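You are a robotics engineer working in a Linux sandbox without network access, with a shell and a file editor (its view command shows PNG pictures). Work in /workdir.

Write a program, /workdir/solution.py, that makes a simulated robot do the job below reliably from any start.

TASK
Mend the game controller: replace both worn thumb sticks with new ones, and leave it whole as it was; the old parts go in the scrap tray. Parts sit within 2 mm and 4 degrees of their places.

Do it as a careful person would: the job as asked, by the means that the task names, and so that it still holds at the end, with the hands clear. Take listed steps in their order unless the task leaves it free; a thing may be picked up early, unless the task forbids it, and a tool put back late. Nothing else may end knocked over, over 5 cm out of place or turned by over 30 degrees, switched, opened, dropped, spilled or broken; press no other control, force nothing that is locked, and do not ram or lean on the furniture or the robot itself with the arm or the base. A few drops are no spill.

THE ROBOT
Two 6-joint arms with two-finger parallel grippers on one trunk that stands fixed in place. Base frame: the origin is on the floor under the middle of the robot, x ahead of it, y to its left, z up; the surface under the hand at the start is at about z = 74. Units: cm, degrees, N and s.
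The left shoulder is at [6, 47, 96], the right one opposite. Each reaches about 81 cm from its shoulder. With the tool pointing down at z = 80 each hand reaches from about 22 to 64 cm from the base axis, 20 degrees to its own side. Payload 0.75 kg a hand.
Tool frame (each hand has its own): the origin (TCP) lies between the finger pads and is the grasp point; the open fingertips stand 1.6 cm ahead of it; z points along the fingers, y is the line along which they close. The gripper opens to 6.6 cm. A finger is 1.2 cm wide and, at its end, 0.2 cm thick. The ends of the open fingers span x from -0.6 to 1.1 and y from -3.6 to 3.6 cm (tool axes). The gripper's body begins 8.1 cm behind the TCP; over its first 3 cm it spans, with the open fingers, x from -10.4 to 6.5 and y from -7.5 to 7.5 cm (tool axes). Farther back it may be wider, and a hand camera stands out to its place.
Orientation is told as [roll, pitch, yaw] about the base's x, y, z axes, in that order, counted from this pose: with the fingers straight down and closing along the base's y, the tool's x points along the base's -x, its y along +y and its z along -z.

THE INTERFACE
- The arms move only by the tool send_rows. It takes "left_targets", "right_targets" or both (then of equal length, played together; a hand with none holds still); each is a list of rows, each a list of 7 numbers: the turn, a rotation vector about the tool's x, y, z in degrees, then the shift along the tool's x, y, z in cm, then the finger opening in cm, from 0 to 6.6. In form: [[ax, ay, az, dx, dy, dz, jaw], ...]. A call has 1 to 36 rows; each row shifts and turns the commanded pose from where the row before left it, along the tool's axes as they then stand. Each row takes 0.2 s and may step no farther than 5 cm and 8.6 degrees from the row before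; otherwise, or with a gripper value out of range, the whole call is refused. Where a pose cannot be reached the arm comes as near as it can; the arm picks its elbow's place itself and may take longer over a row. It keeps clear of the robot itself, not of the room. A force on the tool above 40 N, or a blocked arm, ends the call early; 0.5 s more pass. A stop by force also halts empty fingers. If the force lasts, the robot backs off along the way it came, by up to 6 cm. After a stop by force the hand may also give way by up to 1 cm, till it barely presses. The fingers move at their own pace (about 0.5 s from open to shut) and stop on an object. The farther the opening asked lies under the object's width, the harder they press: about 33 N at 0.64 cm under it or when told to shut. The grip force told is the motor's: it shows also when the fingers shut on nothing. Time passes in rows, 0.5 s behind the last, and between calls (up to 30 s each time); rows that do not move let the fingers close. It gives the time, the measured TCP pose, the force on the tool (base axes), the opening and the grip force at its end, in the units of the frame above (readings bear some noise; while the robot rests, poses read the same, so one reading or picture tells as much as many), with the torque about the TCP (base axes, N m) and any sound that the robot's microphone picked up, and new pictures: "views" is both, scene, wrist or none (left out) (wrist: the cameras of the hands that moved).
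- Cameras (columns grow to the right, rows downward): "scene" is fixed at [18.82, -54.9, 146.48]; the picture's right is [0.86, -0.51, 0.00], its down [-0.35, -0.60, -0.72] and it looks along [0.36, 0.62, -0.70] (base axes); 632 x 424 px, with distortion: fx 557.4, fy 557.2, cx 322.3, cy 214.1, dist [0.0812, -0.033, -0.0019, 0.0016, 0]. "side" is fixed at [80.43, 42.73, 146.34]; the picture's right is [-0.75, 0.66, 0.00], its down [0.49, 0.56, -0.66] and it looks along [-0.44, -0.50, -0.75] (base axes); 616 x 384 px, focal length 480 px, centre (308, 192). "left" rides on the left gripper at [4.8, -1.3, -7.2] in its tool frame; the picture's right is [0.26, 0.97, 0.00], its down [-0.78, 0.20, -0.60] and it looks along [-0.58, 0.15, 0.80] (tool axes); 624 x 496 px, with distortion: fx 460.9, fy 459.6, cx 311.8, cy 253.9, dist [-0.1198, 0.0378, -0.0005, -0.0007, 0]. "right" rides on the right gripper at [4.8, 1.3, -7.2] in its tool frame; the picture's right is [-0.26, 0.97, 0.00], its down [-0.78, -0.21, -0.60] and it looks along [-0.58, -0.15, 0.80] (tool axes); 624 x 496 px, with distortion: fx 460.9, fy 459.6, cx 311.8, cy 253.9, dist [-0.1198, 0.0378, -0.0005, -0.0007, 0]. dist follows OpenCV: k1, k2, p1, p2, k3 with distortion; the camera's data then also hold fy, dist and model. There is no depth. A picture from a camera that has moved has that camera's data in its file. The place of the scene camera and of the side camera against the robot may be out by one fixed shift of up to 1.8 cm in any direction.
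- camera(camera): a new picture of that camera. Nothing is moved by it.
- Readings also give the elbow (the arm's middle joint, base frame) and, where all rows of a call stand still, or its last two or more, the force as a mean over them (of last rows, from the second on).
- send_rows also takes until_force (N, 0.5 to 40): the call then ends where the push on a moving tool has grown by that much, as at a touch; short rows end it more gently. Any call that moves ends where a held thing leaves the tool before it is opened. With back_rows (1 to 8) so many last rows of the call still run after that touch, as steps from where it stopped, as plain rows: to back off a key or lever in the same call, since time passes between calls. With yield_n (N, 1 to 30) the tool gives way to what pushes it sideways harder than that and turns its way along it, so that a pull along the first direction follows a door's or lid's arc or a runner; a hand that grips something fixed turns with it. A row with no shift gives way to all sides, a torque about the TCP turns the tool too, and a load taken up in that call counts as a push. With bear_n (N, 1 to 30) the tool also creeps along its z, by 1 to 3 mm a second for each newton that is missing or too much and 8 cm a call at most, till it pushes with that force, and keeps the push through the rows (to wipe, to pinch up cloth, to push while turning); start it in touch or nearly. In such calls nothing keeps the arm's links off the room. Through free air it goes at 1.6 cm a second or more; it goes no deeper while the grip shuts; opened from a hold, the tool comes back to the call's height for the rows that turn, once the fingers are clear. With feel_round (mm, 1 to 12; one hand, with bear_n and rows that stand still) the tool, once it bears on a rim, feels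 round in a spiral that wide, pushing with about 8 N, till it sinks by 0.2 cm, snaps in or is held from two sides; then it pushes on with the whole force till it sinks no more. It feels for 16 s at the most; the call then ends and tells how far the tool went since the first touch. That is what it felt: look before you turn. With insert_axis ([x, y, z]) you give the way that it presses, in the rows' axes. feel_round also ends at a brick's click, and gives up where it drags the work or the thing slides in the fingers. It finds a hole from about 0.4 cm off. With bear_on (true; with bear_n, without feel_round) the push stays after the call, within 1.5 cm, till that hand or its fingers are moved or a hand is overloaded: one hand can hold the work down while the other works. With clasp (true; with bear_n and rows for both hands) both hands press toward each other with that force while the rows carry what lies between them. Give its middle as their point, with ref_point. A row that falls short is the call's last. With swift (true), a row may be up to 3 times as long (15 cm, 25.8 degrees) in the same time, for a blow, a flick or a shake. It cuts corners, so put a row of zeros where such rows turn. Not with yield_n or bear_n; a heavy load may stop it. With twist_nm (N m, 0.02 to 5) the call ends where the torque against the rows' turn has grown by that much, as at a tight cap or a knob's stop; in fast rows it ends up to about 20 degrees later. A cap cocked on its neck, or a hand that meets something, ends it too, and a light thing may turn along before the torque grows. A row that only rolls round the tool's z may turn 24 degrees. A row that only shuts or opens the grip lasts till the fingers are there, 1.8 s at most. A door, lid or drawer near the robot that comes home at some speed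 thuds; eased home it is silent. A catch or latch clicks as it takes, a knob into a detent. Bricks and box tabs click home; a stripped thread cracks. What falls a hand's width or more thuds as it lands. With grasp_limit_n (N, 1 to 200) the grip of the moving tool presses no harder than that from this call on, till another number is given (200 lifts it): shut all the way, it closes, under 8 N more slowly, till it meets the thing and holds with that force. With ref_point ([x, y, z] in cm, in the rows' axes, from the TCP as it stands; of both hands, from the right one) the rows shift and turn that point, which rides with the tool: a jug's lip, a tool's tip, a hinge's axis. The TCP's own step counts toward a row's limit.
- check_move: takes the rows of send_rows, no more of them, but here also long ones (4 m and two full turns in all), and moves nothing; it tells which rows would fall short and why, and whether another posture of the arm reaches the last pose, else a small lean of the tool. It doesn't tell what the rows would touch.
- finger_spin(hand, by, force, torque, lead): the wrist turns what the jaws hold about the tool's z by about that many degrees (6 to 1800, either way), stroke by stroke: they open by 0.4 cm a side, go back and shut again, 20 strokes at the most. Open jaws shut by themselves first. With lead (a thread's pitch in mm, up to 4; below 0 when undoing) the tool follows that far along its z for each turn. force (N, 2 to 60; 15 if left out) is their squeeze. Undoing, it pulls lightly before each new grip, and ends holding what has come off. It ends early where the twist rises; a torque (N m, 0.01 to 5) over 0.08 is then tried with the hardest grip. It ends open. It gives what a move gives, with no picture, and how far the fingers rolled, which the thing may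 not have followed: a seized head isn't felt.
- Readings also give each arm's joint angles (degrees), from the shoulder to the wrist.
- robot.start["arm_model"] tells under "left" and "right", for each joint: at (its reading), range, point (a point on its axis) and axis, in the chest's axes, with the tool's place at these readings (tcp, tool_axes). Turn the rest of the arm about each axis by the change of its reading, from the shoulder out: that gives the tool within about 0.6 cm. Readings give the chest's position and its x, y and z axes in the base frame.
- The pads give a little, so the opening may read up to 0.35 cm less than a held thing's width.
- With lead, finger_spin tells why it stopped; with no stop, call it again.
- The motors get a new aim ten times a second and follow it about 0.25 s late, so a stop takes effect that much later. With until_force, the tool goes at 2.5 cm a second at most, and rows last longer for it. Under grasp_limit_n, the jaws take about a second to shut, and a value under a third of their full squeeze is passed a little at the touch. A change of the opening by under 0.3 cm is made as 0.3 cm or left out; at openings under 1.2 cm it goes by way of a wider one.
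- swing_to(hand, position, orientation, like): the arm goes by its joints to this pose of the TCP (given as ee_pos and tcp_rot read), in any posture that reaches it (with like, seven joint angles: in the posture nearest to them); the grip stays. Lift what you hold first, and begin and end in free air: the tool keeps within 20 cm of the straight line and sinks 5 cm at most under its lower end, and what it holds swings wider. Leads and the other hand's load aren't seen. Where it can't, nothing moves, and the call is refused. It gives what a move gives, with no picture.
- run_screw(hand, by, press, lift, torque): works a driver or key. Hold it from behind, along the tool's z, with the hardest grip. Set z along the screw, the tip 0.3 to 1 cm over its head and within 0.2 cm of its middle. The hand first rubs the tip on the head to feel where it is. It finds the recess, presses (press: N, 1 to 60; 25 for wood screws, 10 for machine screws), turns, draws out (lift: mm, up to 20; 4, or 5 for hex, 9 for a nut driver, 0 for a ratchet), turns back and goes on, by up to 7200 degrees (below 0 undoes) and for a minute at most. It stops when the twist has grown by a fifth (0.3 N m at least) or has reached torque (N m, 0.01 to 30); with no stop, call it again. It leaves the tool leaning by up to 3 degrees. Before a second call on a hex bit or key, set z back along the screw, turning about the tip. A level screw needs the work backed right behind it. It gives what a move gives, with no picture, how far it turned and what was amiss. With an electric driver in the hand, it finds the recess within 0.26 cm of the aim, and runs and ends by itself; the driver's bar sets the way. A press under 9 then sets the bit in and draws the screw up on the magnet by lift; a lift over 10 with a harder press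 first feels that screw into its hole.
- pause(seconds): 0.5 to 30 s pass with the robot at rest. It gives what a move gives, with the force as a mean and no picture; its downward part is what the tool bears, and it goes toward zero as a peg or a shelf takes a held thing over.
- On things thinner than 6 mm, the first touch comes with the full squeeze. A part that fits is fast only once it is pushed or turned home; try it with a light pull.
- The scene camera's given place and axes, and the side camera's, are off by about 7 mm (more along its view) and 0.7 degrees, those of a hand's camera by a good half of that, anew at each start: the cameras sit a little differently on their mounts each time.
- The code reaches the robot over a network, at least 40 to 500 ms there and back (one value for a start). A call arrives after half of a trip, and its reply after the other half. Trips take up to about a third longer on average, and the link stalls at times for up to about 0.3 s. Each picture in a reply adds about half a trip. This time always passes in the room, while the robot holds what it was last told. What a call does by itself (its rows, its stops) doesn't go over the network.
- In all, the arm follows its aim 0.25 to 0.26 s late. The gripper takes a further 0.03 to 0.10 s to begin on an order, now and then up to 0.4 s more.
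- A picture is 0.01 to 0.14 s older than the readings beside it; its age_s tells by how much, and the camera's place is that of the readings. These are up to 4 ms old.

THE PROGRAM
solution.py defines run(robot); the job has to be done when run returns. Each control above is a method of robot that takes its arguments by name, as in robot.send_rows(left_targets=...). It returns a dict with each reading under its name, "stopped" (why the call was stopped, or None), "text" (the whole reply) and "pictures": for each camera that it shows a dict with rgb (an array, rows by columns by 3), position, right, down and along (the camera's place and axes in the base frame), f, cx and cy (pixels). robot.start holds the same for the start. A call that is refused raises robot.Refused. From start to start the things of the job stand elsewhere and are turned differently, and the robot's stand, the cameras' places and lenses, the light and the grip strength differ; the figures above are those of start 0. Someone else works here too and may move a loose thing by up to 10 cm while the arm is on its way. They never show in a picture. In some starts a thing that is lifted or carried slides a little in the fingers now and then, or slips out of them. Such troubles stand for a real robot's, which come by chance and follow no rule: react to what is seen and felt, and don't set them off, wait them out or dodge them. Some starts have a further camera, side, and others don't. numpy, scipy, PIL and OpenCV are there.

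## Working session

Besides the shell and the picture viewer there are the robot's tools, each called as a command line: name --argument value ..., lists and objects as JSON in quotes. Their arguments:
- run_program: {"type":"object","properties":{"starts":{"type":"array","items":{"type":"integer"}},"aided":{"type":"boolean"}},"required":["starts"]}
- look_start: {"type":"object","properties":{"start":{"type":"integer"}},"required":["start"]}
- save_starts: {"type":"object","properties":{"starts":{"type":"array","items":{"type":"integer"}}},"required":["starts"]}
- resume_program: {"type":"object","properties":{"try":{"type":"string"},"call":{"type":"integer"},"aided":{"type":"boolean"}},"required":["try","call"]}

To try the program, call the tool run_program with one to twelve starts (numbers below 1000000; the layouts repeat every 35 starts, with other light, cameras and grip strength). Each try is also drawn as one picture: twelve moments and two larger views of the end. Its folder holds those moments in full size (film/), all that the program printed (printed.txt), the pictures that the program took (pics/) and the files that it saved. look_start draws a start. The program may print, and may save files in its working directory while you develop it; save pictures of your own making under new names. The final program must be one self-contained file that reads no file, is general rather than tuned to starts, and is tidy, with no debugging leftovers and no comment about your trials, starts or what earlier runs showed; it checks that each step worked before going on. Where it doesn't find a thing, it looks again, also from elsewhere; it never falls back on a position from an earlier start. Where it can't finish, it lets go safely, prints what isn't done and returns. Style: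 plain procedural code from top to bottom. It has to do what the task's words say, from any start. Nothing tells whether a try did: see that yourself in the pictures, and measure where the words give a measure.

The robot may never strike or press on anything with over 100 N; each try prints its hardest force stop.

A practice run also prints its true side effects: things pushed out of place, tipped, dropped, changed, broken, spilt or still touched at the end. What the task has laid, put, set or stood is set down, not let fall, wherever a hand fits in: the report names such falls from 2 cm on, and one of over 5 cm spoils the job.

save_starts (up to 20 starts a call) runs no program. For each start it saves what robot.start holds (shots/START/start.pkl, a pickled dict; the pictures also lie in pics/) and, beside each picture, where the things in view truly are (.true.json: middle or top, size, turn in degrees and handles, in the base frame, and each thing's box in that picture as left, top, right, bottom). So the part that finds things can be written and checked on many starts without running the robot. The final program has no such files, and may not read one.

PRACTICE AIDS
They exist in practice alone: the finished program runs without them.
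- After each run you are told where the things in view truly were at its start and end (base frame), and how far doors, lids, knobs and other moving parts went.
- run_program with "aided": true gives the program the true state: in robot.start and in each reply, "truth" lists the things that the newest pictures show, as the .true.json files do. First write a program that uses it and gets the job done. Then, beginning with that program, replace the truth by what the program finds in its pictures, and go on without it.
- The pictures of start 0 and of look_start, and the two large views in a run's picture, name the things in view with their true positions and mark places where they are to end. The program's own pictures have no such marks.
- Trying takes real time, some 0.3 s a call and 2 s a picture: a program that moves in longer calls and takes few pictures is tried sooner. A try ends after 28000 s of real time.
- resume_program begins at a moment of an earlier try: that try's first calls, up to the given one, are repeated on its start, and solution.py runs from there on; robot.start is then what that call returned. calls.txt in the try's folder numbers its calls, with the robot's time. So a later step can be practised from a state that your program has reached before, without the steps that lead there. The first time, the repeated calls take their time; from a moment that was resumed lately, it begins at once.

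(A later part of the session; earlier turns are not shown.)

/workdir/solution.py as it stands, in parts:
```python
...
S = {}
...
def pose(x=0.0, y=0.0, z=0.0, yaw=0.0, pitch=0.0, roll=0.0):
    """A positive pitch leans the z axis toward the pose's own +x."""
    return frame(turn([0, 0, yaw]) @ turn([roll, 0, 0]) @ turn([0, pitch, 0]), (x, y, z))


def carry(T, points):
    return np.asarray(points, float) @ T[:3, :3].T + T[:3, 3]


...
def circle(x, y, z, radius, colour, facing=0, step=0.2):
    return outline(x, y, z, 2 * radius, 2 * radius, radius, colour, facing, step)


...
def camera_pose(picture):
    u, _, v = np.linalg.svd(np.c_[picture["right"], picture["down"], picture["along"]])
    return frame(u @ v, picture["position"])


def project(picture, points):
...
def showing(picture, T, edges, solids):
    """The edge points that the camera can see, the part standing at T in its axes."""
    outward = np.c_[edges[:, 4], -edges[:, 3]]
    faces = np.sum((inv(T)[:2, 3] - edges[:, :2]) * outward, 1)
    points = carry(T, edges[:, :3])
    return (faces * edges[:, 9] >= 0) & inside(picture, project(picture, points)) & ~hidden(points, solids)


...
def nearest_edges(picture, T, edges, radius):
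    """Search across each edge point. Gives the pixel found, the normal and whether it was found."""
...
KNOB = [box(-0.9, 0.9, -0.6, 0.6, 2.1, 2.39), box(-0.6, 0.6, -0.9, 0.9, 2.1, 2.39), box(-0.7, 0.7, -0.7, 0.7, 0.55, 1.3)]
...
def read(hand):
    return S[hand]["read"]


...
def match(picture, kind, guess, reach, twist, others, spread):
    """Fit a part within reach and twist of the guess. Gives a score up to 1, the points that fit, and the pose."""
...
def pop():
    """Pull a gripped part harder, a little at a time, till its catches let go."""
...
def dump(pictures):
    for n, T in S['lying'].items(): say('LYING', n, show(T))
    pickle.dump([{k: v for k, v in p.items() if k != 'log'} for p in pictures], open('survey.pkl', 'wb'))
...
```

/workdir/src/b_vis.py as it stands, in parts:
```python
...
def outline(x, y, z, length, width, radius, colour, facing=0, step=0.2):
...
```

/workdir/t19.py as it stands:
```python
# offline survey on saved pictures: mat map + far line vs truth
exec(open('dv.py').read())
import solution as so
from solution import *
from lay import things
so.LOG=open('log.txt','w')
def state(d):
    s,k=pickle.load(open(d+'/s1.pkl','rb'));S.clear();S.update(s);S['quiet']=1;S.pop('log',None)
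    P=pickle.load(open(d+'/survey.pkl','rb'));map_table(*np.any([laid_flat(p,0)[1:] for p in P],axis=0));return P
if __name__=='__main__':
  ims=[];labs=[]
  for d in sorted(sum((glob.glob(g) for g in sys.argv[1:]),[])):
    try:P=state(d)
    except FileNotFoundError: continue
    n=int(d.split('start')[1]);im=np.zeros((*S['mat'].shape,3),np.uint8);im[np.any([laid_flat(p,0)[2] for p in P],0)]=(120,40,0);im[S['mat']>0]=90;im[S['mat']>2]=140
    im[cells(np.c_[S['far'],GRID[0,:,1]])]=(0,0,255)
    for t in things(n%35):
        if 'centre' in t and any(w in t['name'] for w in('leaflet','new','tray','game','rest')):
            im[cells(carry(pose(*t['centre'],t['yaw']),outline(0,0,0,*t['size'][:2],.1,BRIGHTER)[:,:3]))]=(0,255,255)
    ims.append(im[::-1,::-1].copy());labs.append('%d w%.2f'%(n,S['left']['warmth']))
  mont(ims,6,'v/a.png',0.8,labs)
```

View /workdir/v/w.png

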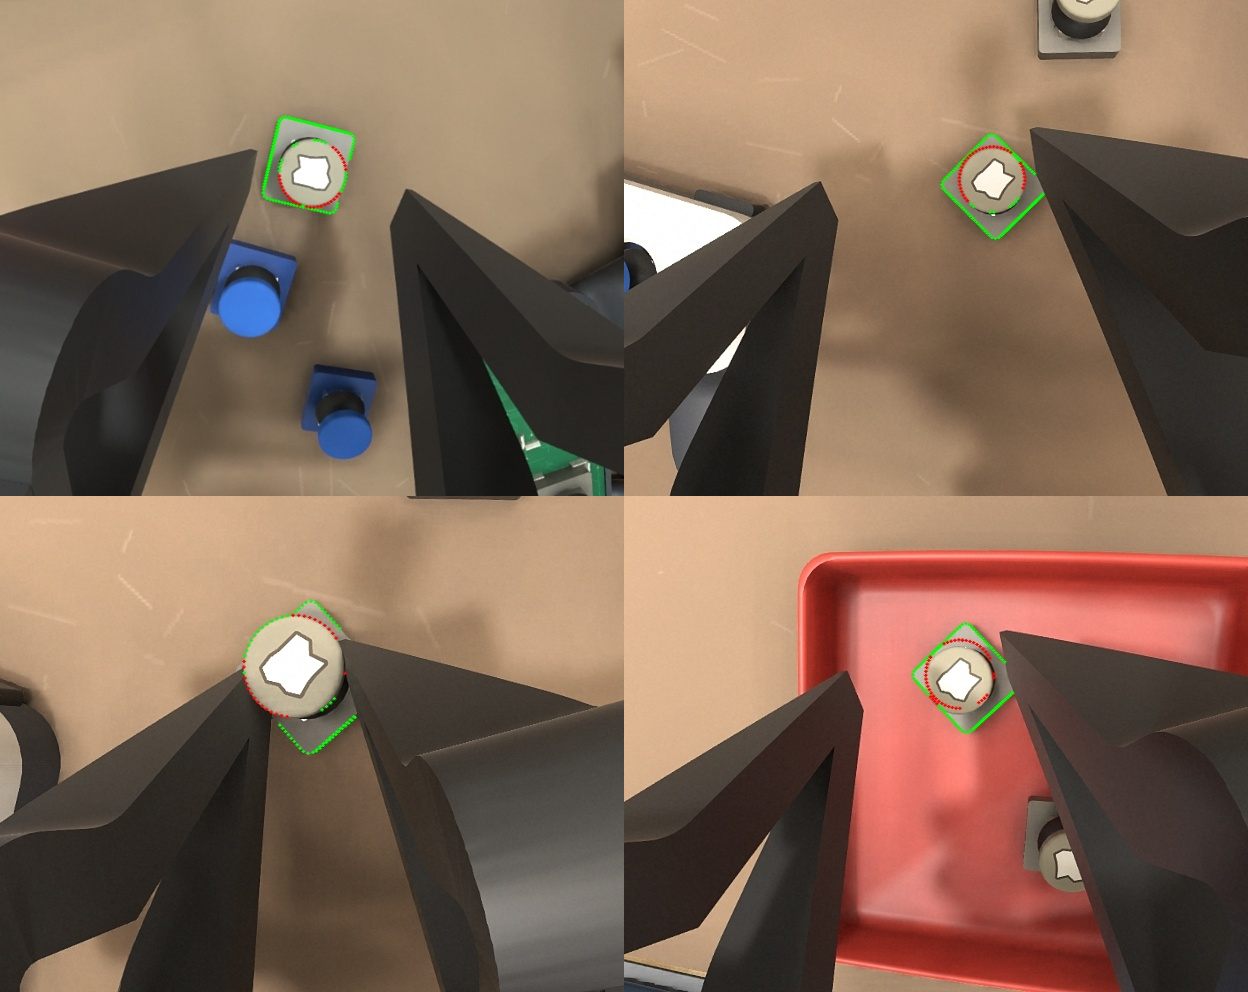

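```bash
cd /workdir && cat runs/035_start121/pics/001_left.json | head -c 900; echo; cat > t26.py <<'E'
import pickle,json,glob,re,sys,os
from solution import *
from PIL import Image
def load(f):
    p=json.load(open(f)); p={k:(np.array(v) if isinstance(v,list) else v) for k,v in p.items()}
    p['rgb']=np.array(Image.open(f[:-5]+'.png').convert('RGB')); return p
out=[]
for d in sorted(glob.glob('runs/03[1235]_start*')):
    log=open(d+'/log.txt').read()
    poses=[]
    for m in re.finditer(r'see#\d+ (\w) worn (\d+)/(\d+) \(([-\d.]+) ([-\d.]+) ([-\d.]+) \| \S+ \S+ yaw ([-\d.]+)\) hand in it \(([-\d.]+) ([-\d.]+) ([-\d.]+)',log):
        poses.append((m[1],int(m[2]),int(m[3]),pose(*map(float,m.groups()[3:7])),float(m[10])))
    n=0
    for f in sorted(glob.glob(d+'/pics/*_left.json')+glob.glob(d+'/pics/*_right.json')):
        j=json.load(open(f)); h='l' if 'left' in f else 'r'
        if 'position' not in j: continue
        c=[q for q in poses if q[0]==h and abs(norm(np.array(j['position'])-q[3][:3,3])-(9.6+q[4]*0.88))<1.2]
        if not c: continue
        p=load(f); eye=camera_pose(p); p.update(hand='left',read=eye,jaw=4)
        S.update(left=dict(tilt=np.eye(3),eye=np.eye(4)),quiet=1)
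        import solution; solution.fingers_in=lambda p:[]; solution.shown=lambda *a:0
        best=max((match(p,'worn',q[3],2.2,8,(),(4,4,8,3,3,1)) for q in c[:3]),key=lambda m:m[0])
        if best[0]>0.5 and best[1]>90:
            p.pop('log'); out.append((d,p,inv(eye)@best[2])); n+=1
    print(d,len(poses),n,flush=True)
pickle.dump(out,open('worn.pkl','wb'))
E
time python3 t26.py
```

```text
{"position": [29.45, 28.46, 111.44], "right": [-0.2558, 0.9666, 0.0145], "down": [0.7849, 0.199, 0.5868], "along": [0.5644, 0.1614, -0.8096], "f": 460.9, "cx": 311.8, "cy": 253.9, "fy": 459.6, "dist": [-0.1198, 0.0378, -0.0005, -0.0007, 0], "model": "radial", "age_s": 0.114}
runs/031_start107 14 11
runs/031_start109 14 7
runs/031_start110 14 10
runs/031_start112 24 17
runs/032_start114 19 12
runs/032_start115 16 12
runs/032_start116 14 11
runs/032_start117 14 11
runs/032_start118 4 3
runs/032_start154 16 7
runs/033_start108 18 12
runs/033_start111 18 13
runs/033_start153 31 15
runs/033_start189 31 19
runs/035_start113 4 3
runs/035_start120 18 14
runs/035_start121 18 7
runs/035_start122 29 17
runs/035_start123 23 13
runs/035_start124 18 10
real	2m29.627s
user	2m17.044s
sys	0m11.564s
```

```bash
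cd /workdir && cat > t27.py <<'E'
import pickle
from solution import *
D=pickle.load(open('worn.pkl','rb'))
def frac(E):
    r=[]
    for d,p,T in D:
        seen=E[showing(p,T,E,[(T,B) for B in KNOB])]
        if len(seen)<5: continue
        q,n,ok=nearest_edges(p,T,seen,3); uv=project(p,carry(T,seen[:,:3]))
        r.append(np.mean(ok&(norm(q-uv,axis=1)<1.6)))
    return '%.2f p10 %.2f'%(np.mean(r),np.percentile(r,10))
for w in ((1,0,-1),(1.5,-2.4,0),(0,-1,0),(1,-2,0),(1,-2,1),(1.5,-3,1),(1,-2.5,1),(2,-3,0),(0,-1,0.5),(2,-4,1.5),(0,0,-1)):
    print(w,'top',frac(circle(0,0,2.39,0.92,w,-1,0.1)),'low',frac(circle(0,0,2.07,0.92,w,1,0.1)))
E
python3 t27.py
```

```text
(1, 0, -1) top 0.40 p10 0.28 low 0.06 p10 0.00
(1.5, -2.4, 0) top 0.65 p10 0.39 low 0.74 p10 0.30
(0, -1, 0) top 0.63 p10 0.36 low 0.73 p10 0.30
(1, -2, 0) top 0.65 p10 0.38 low 0.73 p10 0.30
(1, -2, 1) top 0.27 p10 0.03 low 0.27 p10 0.00
(1.5, -3, 1) top 0.68 p10 0.39 low 0.72 p10 0.30
(1, -2.5, 1) top 0.67 p10 0.38 low 0.72 p10 0.30
(2, -3, 0) top 0.65 p10 0.39 low 0.74 p10 0.30
(0, -1, 0.5) top 0.61 p10 0.31 low 0.72 p10 0.30
(2, -4, 1.5) top 0.68 p10 0.39 low 0.72 p10 0.30
(0, 0, -1) top 0.61 p10 0.38 low 0.74 p10 0.30
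```

```bash
cd /workdir && cat >> t27.py <<'E'
print()
for w in ((1,0,-1),(0.4,1,-1.6),(0.3,0.7,-1),(0.5,1,-1.6),(0.5,0.8,-1.5),(0.6,1.4,-2.2),(0,0,-1)):
    print(w,'top',frac(outline(0,0,0.5,2.61,2.41,0.22,w,-1,0.1)),'foot',frac(outline(0,0,0,2.61,2.41,0.22,w,1,0.1)))
E
python3 t27.py | tail -7; ls runs/035_start121 | grep board | head -4; python3 - <<'E'
import cv2,numpy as np,glob
f=sorted(glob.glob('/workdir/runs/035_start121/see*board.jpg'))
ims=[cv2.imread(x) for x in (f[0],f[4])]
cv2.imwrite('/workdir/v/w.png',np.hstack(ims))
E
```

```text
(1, 0, -1) top 0.92 p10 0.67 foot 0.93 p10 0.72
(0.4, 1, -1.6) top 0.91 p10 0.62 foot 0.92 p10 0.69
(0.3, 0.7, -1) top 0.87 p10 0.61 foot 0.90 p10 0.69
(0.5, 1, -1.6) top 0.92 p10 0.66 foot 0.92 p10 0.69
(0.5, 0.8, -1.5) top 0.92 p10 0.66 foot 0.92 p10 0.69
(0.6, 1.4, -2.2) top 0.92 p10 0.66 foot 0.92 p10 0.71
(0, 0, -1) top 0.86 p10 0.57 foot 0.91 p10 0.69
see055_board.jpg
see056_board.jpg
see057_board.jpg
see060_board.jpg
```

View /workdir/v/w.png

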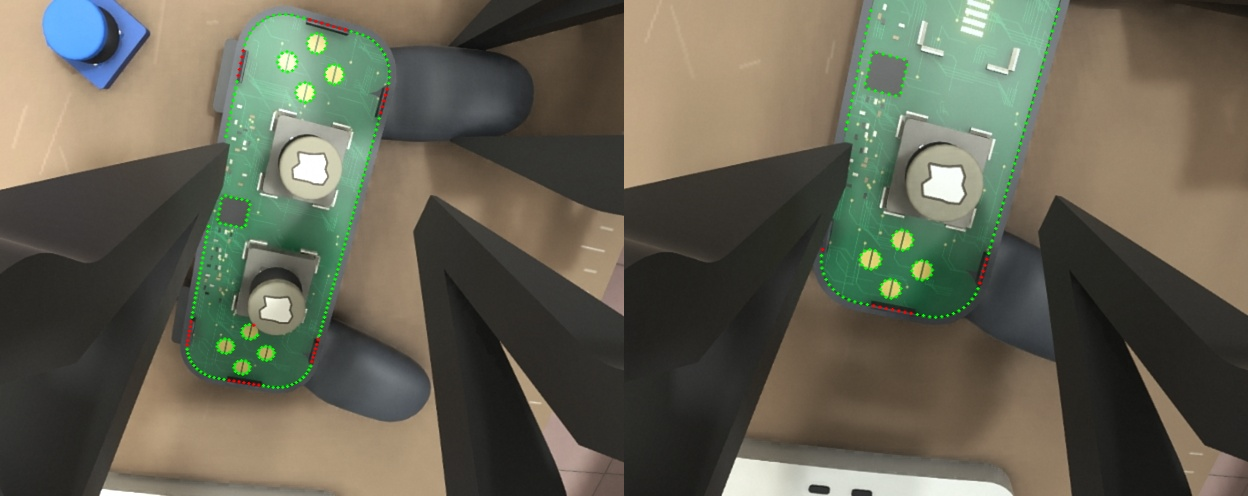

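```bash
cd /workdir && for k in plate retainer new; do echo $k; grep -h "^FIT $k" runs/03*/log.txt | awk '{printf "%.1f ", $NF}'; echo; done; for k in plate retainer worn; do echo $k; grep -h "^PARK $k" runs/03*/log.txt | awk '{printf "%.1f ", $NF}'; echo; done; grep -h "^SHIFT\|^SCRAP" runs/03*/log.txt | awk '{printf "%.1f ", $NF}'; echo; cat sm.py; cat t20.py; cat lg.sh
```

```text
plate
1.1 1.1 1.1 1.1 1.1 0.6 1.1 1.1 1.1 1.0 1.1 1.1 1.1 1.1 1.1 0.3 1.1 0.8 0.8 1.1 1.1 1.1 1.1 1.1 
retainer
0.0 0.2 0.5 1.3 1.3 1.3 1.3 1.2 0.3 0.5 0.2 -5.2 1.0 0.1 0.1 1.3 -1.8 1.0 1.1 1.3 0.7 0.2 
new
0.9 1.3 0.8 0.8 0.9 1.3 0.9 3.0 0.9 1.1 1.3 0.9 3.2 0.9 1.1 0.9 1.2 0.7 1.1 0.9 0.9 1.0 0.8 0.8 0.9 2.6 0.9 1.3 0.9 0.8 1.8 2.8 0.9 0.7 0.9 1.9 0.1 1.9 0.9 0.9 0.4 0.9 1.9 0.9 2.1 
plate
1.1 1.1 1.1 1.1 1.1 0.6 0.7 1.1 1.1 1.1 1.1 1.1 1.1 1.1 1.1 1.1 1.1 1.1 0.6 1.1 
retainer
0.7 0.5 1.3 1.0 1.3 0.9 0.5 0.6 1.3 0.4 0.6 0.7 0.6 1.3 -0.9 0.9 1.0 1.3 0.8 0.5 
worn
0.6 1.3 0.4 2.1 0.4 1.7 0.3 0.9 0.8 0.7 0.8 0.7 0.9 0.8 0.9 0.7 2.1 0.2 0.2 0.4 1.7 0.8 2.0 0.8 0.4 0.9 0.1 0.0 0.1 0.5 1.3 0.9 1.8 0.4 0.3 0.5 1.2 0.9 1.9 0.2 2.0 
0.8 0.5 0.3 0.6 3.5 0.6 0.1 3.3 0.3 0.2 1.4 0.4 -0.1 2.3 1.3 0.3 2.6 0.3 2.5 0.1 0.6 0.6 3.0 0.3 0.1 -0.1 3.1 0.4 -3.5 -3.8 0.5 2.3 0.3 0.5 2.0 1.2 0.6 -0.2 -0.3 3.5 1.2 1.1 3.5 0.2 1.3 1.0 0.3 0.3 1.0 -0.6 -0.8 1.3 0.9 3.5 0.4 0.3 3.5 1.2 2.5 3.5 1.2 0.3 1.0 0.4 3.5 0.2 1.4 1.3 0.9 0.2 1.7 0.3 1.3 1.5 0.7 3.3 0.3 0.0 3.4 0.6 1.1 0.1 0.2 0.7 3.3 2.4 0.5 0.6 0.0 2.1 3.5 0.1 1.1 0.5 3.5 0.6 1.2 2.5 0.3 -0.7 2.2 
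# per-step one-line summary of runs
import sys,re,glob
for d in sorted(sum((glob.glob(g) for g in sys.argv[1:]),[])):
    txt=open(d+'/log.txt').read();L=txt.split('=====')[1:];out=[]
    for s in L:
        k=s.split()[0];c=lambda w:len(re.findall(w,s))
        o=k+':'+''.join('%s%d'%(a,c(w)) for a,w in (('s','\nSHIFT'),('u','  UP '),('p','  PASS '),('o','  OFF '),('f','  FELT '),('h','  PUSH '),('T','TROUBLE'),('R','out of reach'),('X',r'stopped(?!.*it sank)'),('A','AGAIN')) if c(w))
        if int(k)>4 and c('heard.*pop'): o+='POP'
        fits=[max(int(a)/max(int(b),50) for a,b in re.findall(r'(\d+)/(\d+)',l)) for l in s.split('\n') if 'see#' in l]
        if k!='0' and sum(f<.62 for f in fits): o+='v%d'%sum(f<.62 for f in fits)
        F=[max(abs(float(x)) for x in m.split(',')) for m in re.findall(r'l \(.*F \[(.*?)\]',s)]
        if F and max(F)>25: o+='F%d'%max(F)
        out.append(o)
    print(d[5:],*[o for o in out if o[-1]!=':'],'| caught',len(re.findall('snap',' '.join(re.findall(r'^  t=.*(heard.*)',txt,re.M))))-len(re.findall('pop',' '.join(re.findall(r'^  t=.*(heard.*)',txt,re.M)))))
# offline dry run of the planner: t20.py [-v] run dirs
from t19 import *
import time
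V='-v' in sys.argv
log=[];J={}
def slack(h,G):
    sp,a,_=posture(h,frame(S[h]['tilt'].T@G[:3,:3],G[:3,3]))
    v=dict(span=60.6-sp,j1=(-8.8-a[1])/2.5,j3=(130-abs(a[3]))/8,j4=a[4]/8,j4h=(126-a[4])/5,j5=(175-abs(a[5]))/8);k=min(v,key=v.get);return v[k],k
def put(h,G): S[h]['read']=S[h]['aim']=frame(S[h]['tilt'].T@G[:3,:3],G[:3,3])
def fmove(h,*path,step=0,touching=False):
    G=where(h)
    if not S[h].get('load') and J[h]!=3.0: J[h]=S[h]['jaw'] or J[h]
    for t in path:
        way=between(h,G,t,2)
        for G in way:
            v,k=slack(h,G);pts=carry(G,hand_points(round(J[h],1)))
            c=min((clearance(carry(inv(L),pts)@turn([28.8,0,0]).T,[(np.eye(4),box(-19,19,0,1,0,30))]) for L in LEAF),default=9)
            o=HANDS[h=='left'];c2=clearance(pts,[(where(o),B) for B in hand_boxes(3)])
            for key,val in ((k,v),('leaf',c),('arm',c2)):
                if val<0.8 and val<WORST.get((STEP,h,key),9): WORST[STEP,h,key]=val
        ROWS[0]+=len(way)
        if len(way)>35 and G[2,3]<90: WORST[STEP,h,'long']=len(way)
    put(h,G);return ''
def fjaw(h,j):
    S[h]['jaw']=j;J[h]=j
    if j==0: J[h]=3.0 if S['holding'] and h=='right' else GRIP[kind_of(LASTN[0])][2]
def ffind(h,n,g,*a):
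    LASTN[0]=n
    if n not in S['fitted']: S['lying'][n]=g
    return g
def fsay(*a):
    if V and a[0] in('WORK','SHIFT','PARK','FIT','SCRAP'): print('     ',*[round(x,1) if isinstance(x,float) else x for x in a])
    if a[0]=='   VIEW': log.append('V%d'%a[2])
    if a[0]=='SHIFT': log.append(a[1]+':'+a[2][0])
    if a[0] in('WORK','SHIFT','PARK','FIT','SCRAP') and a[-1]<0: log.append('!%s %s %.1f'%(a[0],a[1] if a[0]!='WORK' else '',a[-1]))
def fthread(n): put('left',raised(where('left'),3))
def fpress(n,seat): put('left',placing('left',S['lying']['controller']@seat));return True
for k,f in dict(move=fmove,approach=lambda h,G,s:fmove(h,G),find=ffind,see=lambda p,n,g,*a,**k:g,look_at_load=lambda h:dict(PIC[0],hand=h,jaw=1.69),take_picture=lambda h:None,pop=lambda:0,thread_up=fthread,press_in=fpress,
    lower=lambda h:put(h,raised(where(h),-1)),set_jaw=fjaw,opening=lambda h:J[h],shove=lambda *a:'',push=lambda h:18,say=fsay,
    show=lambda T:'None' if T is None else '(%.0f %.0f y%.0f p%.0f)'%(T[0,3],T[1,3],yaw_of(T),norm(lean_of(T)))).items(): setattr(so,k,f)
for d in sorted(sum((glob.glob(g) for g in sys.argv[1:] if g!='-v'),[]),key=lambda d:int(d.split('start')[1])):
    try:PIC=state(d)
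    except FileNotFoundError: continue
    n=int(d.split('start')[1]);J.update(left=6.6,right=6.6);S['left']['load']=S['right']['load']=None;log.clear();WORST={};ROWS=[0];LASTN=[0];t0=time.time()
    LEAF=[pose(*t['centre'][:2],74,t['yaw'])@pose(0,-t['size'][1]/2) for t in things(n%35) if 'leaflet' in t['name']]
    LEAF=[L@frame(turn([-57.6,0,0]))@frame(turn([57.6,0,0])) for L in LEAF]
    try:
        for STEP,(w,f,*a) in enumerate(STEPS):
            if STEP: f(*a)
    except Trouble as e: log.append('TROUBLE %s'%e)
    print(n,'%.0fs'%(time.time()-t0),ROWS,*log,*['[%d %s %s %.1f]'%(k[0],k[1][0],k[2],v) for k,v in WORST.items()])
#!/bin/bash
# lg.sh run-dir : short log
grep -v "^  t=\|^      miss\|see#\|TRUTH\|^SAVED\|^FINGERS" $1/log.txt | cut -c1-${2:-150}
```

```bash
cd /workdir && grep -H "^FIT retainer.* -" runs/03*/log.txt; grep -H "^SHIFT.* -3\.\|^SCRAP.* -3\." runs/03*/log.txt; cat t19.py | head -40; ls runs/0*/survey.pkl | wc -l
```

```text
runs/031_start107/log.txt:FIT retainer (0.00 0.00 0.35 | -0.0 -20.0 yaw 180.0) 0.047959802017576436
runs/031_start107/log.txt:FIT retainer (0.00 0.00 0.35 | -0.0 -20.0 yaw 180.0) 0.1513012177099049
runs/031_start109/log.txt:FIT retainer (0.00 0.00 0.35 | -0.0 -20.0 yaw 180.0) 0.4810025818022592
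runs/031_start110/log.txt:FIT retainer (0.00 0.00 0.35 | -0.0 -20.0 yaw 180.0) 1.3065987969248196
runs/031_start112/log.txt:FIT retainer (0.00 0.00 0.35 | -0.0 -20.0 yaw 180.0) 1.3065987969248032
runs/032_start114/log.txt:FIT retainer (0.00 0.00 0.35 | -0.0 -20.0 yaw 180.0) 1.3065987969248063
runs/032_start115/log.txt:FIT retainer (0.00 0.00 0.35 | -0.0 -20.0 yaw 180.0) 1.3065987969247874
runs/032_start116/log.txt:FIT retainer (0.00 0.00 0.35 | -0.0 -20.0 yaw 180.0) 1.2201564124832345
runs/032_start117/log.txt:FIT retainer (0.00 0.00 0.35 | -0.0 -20.0 yaw 180.0) 0.3125656459189292
runs/032_start117/log.txt:FIT retainer (0.00 0.00 0.35 | -0.0 -20.0 yaw 180.0) 0.5066299356773287
runs/032_start154/log.txt:FIT retainer (0.00 0.00 0.35 | -0.0 -20.0 yaw 180.0) 0.21412375371933567
runs/032_start154/log.txt:FIT retainer (0.00 0.00 0.35 | -0.0 -20.0 yaw 180.0) -5.204814205200265
runs/033_start108/log.txt:FIT retainer (0.00 0.00 0.35 | -0.0 -20.0 yaw 180.0) 1.0211417168402273
runs/033_start111/log.txt:FIT retainer (0.00 0.00 0.35 | -0.0 -20.0 yaw 180.0) 0.0864932824819249
runs/033_start153/log.txt:FIT retainer (0.00 0.00 0.35 | -0.0 -20.0 yaw 180.0) 0.08564650232702631
runs/033_start189/log.txt:FIT retainer (0.00 0.00 0.35 | -0.0 -20.0 yaw 180.0) 1.3065987969248076
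runs/035_start113/log.txt:FIT retainer (0.00 0.00 0.35 | -0.0 -20.0 yaw 180.0) -1.7534921937094339
runs/035_start120/log.txt:FIT retainer (0.00 0.00 0.35 | -0.0 -20.0 yaw 180.0) 0.9720991461089135
runs/035_start121/log.txt:FIT retainer (0.00 0.00 0.35 | -0.0 -20.0 yaw 180.0) 1.066796131067222
runs/035_start122/log.txt:FIT retainer (0.00 0.00 0.35 | -0.0 -20.0 yaw 180.0) 1.3065987969247996
runs/035_start123/log.txt:FIT retainer (0.00 0.00 0.35 | -0.0 -20.0 yaw 180.0) 0.6692363102775687
runs/035_start124/log.txt:FIT retainer (0.00 0.00 0.35 | -0.0 -20.0 yaw 180.0) 0.17080529190370852
runs/031_start110/log.txt:SCRAP worn 2 left (0.00 0.00 0.95 | 10.0 -17.3 yaw -150.0) (46.50 -3.44 74.43 | -0.0 0.0 yaw -110.5) -0.12506819115127837
runs/032_start116/log.txt:SHIFT new 1 right (0.00 0.00 1.10 | -17.5 30.3 yaw 30.0) (53.31 -14.40 74.00 | -0.0 0.0 yaw 166.0) -> (27.50 7.00 74.00 | -0.0 0.0 yaw -132.0) -3.525809892629452
runs/032_start116/log.txt:SHIFT new 1 right (0.00 0.00 0.95 | -10.0 17.3 yaw 30.0) (53.27 -13.67 74.27 | 0.9 -0.6 yaw 167.3) -> (33.50 13.00 74.27 | -0.0 0.0 yaw -132.0) -3.762313220490878
runs/033_start111/log.txt:SCRAP worn 1 left (0.00 0.00 0.95 | 10.0 -17.3 yaw -150.0) (41.67 -3.85 74.40 | -0.0 0.0 yaw -135.5) 0.3651322812045501
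# offline survey on saved pictures: mat map + far line vs truth
exec(open('dv.py').read())
import solution as so
from solution import *
from lay import things
so.LOG=open('log.txt','w')
def state(d):
    s,k=pickle.load(open(d+'/s1.pkl','rb'));S.clear();S.update(s);S['quiet']=1;S.pop('log',None)
    P=pickle.load(open(d+'/survey.pkl','rb'));map_table(*np.any([laid_flat(p,0)[1:] for p in P],axis=0));return P
if __name__=='__main__':
  ims=[];labs=[]
  for d in sorted(sum((glob.glob(g) for g in sys.argv[1:]),[])):
    try:P=state(d)
    except FileNotFoundError: continue
    n=int(d.split('start')[1]);im=np.zeros((*S['mat'].shape,3),np.uint8);im[np.any([laid_flat(p,0)[2] for p in P],0)]=(120,40,0);im[S['mat']>0]=90;im[S['mat']>2]=140
    im[cells(np.c_[S['far'],GRID[0,:,1]])]=(0,0,255)
    for t in things(n%35):
        if 'centre' in t and any(w in t['name'] for w in('leaflet','new','tray','game','rest')):
            im[cells(carry(pose(*t['centre'],t['yaw']),outline(0,0,0,*t['size'][:2],.1,BRIGHTER)[:,:3]))]=(0,255,255)
    ims.append(im[::-1,::-1].copy());labs.append('%d w%.2f'%(n,S['left']['warmth']))
  mont(ims,6,'v/a.png',0.8,labs)
56
```

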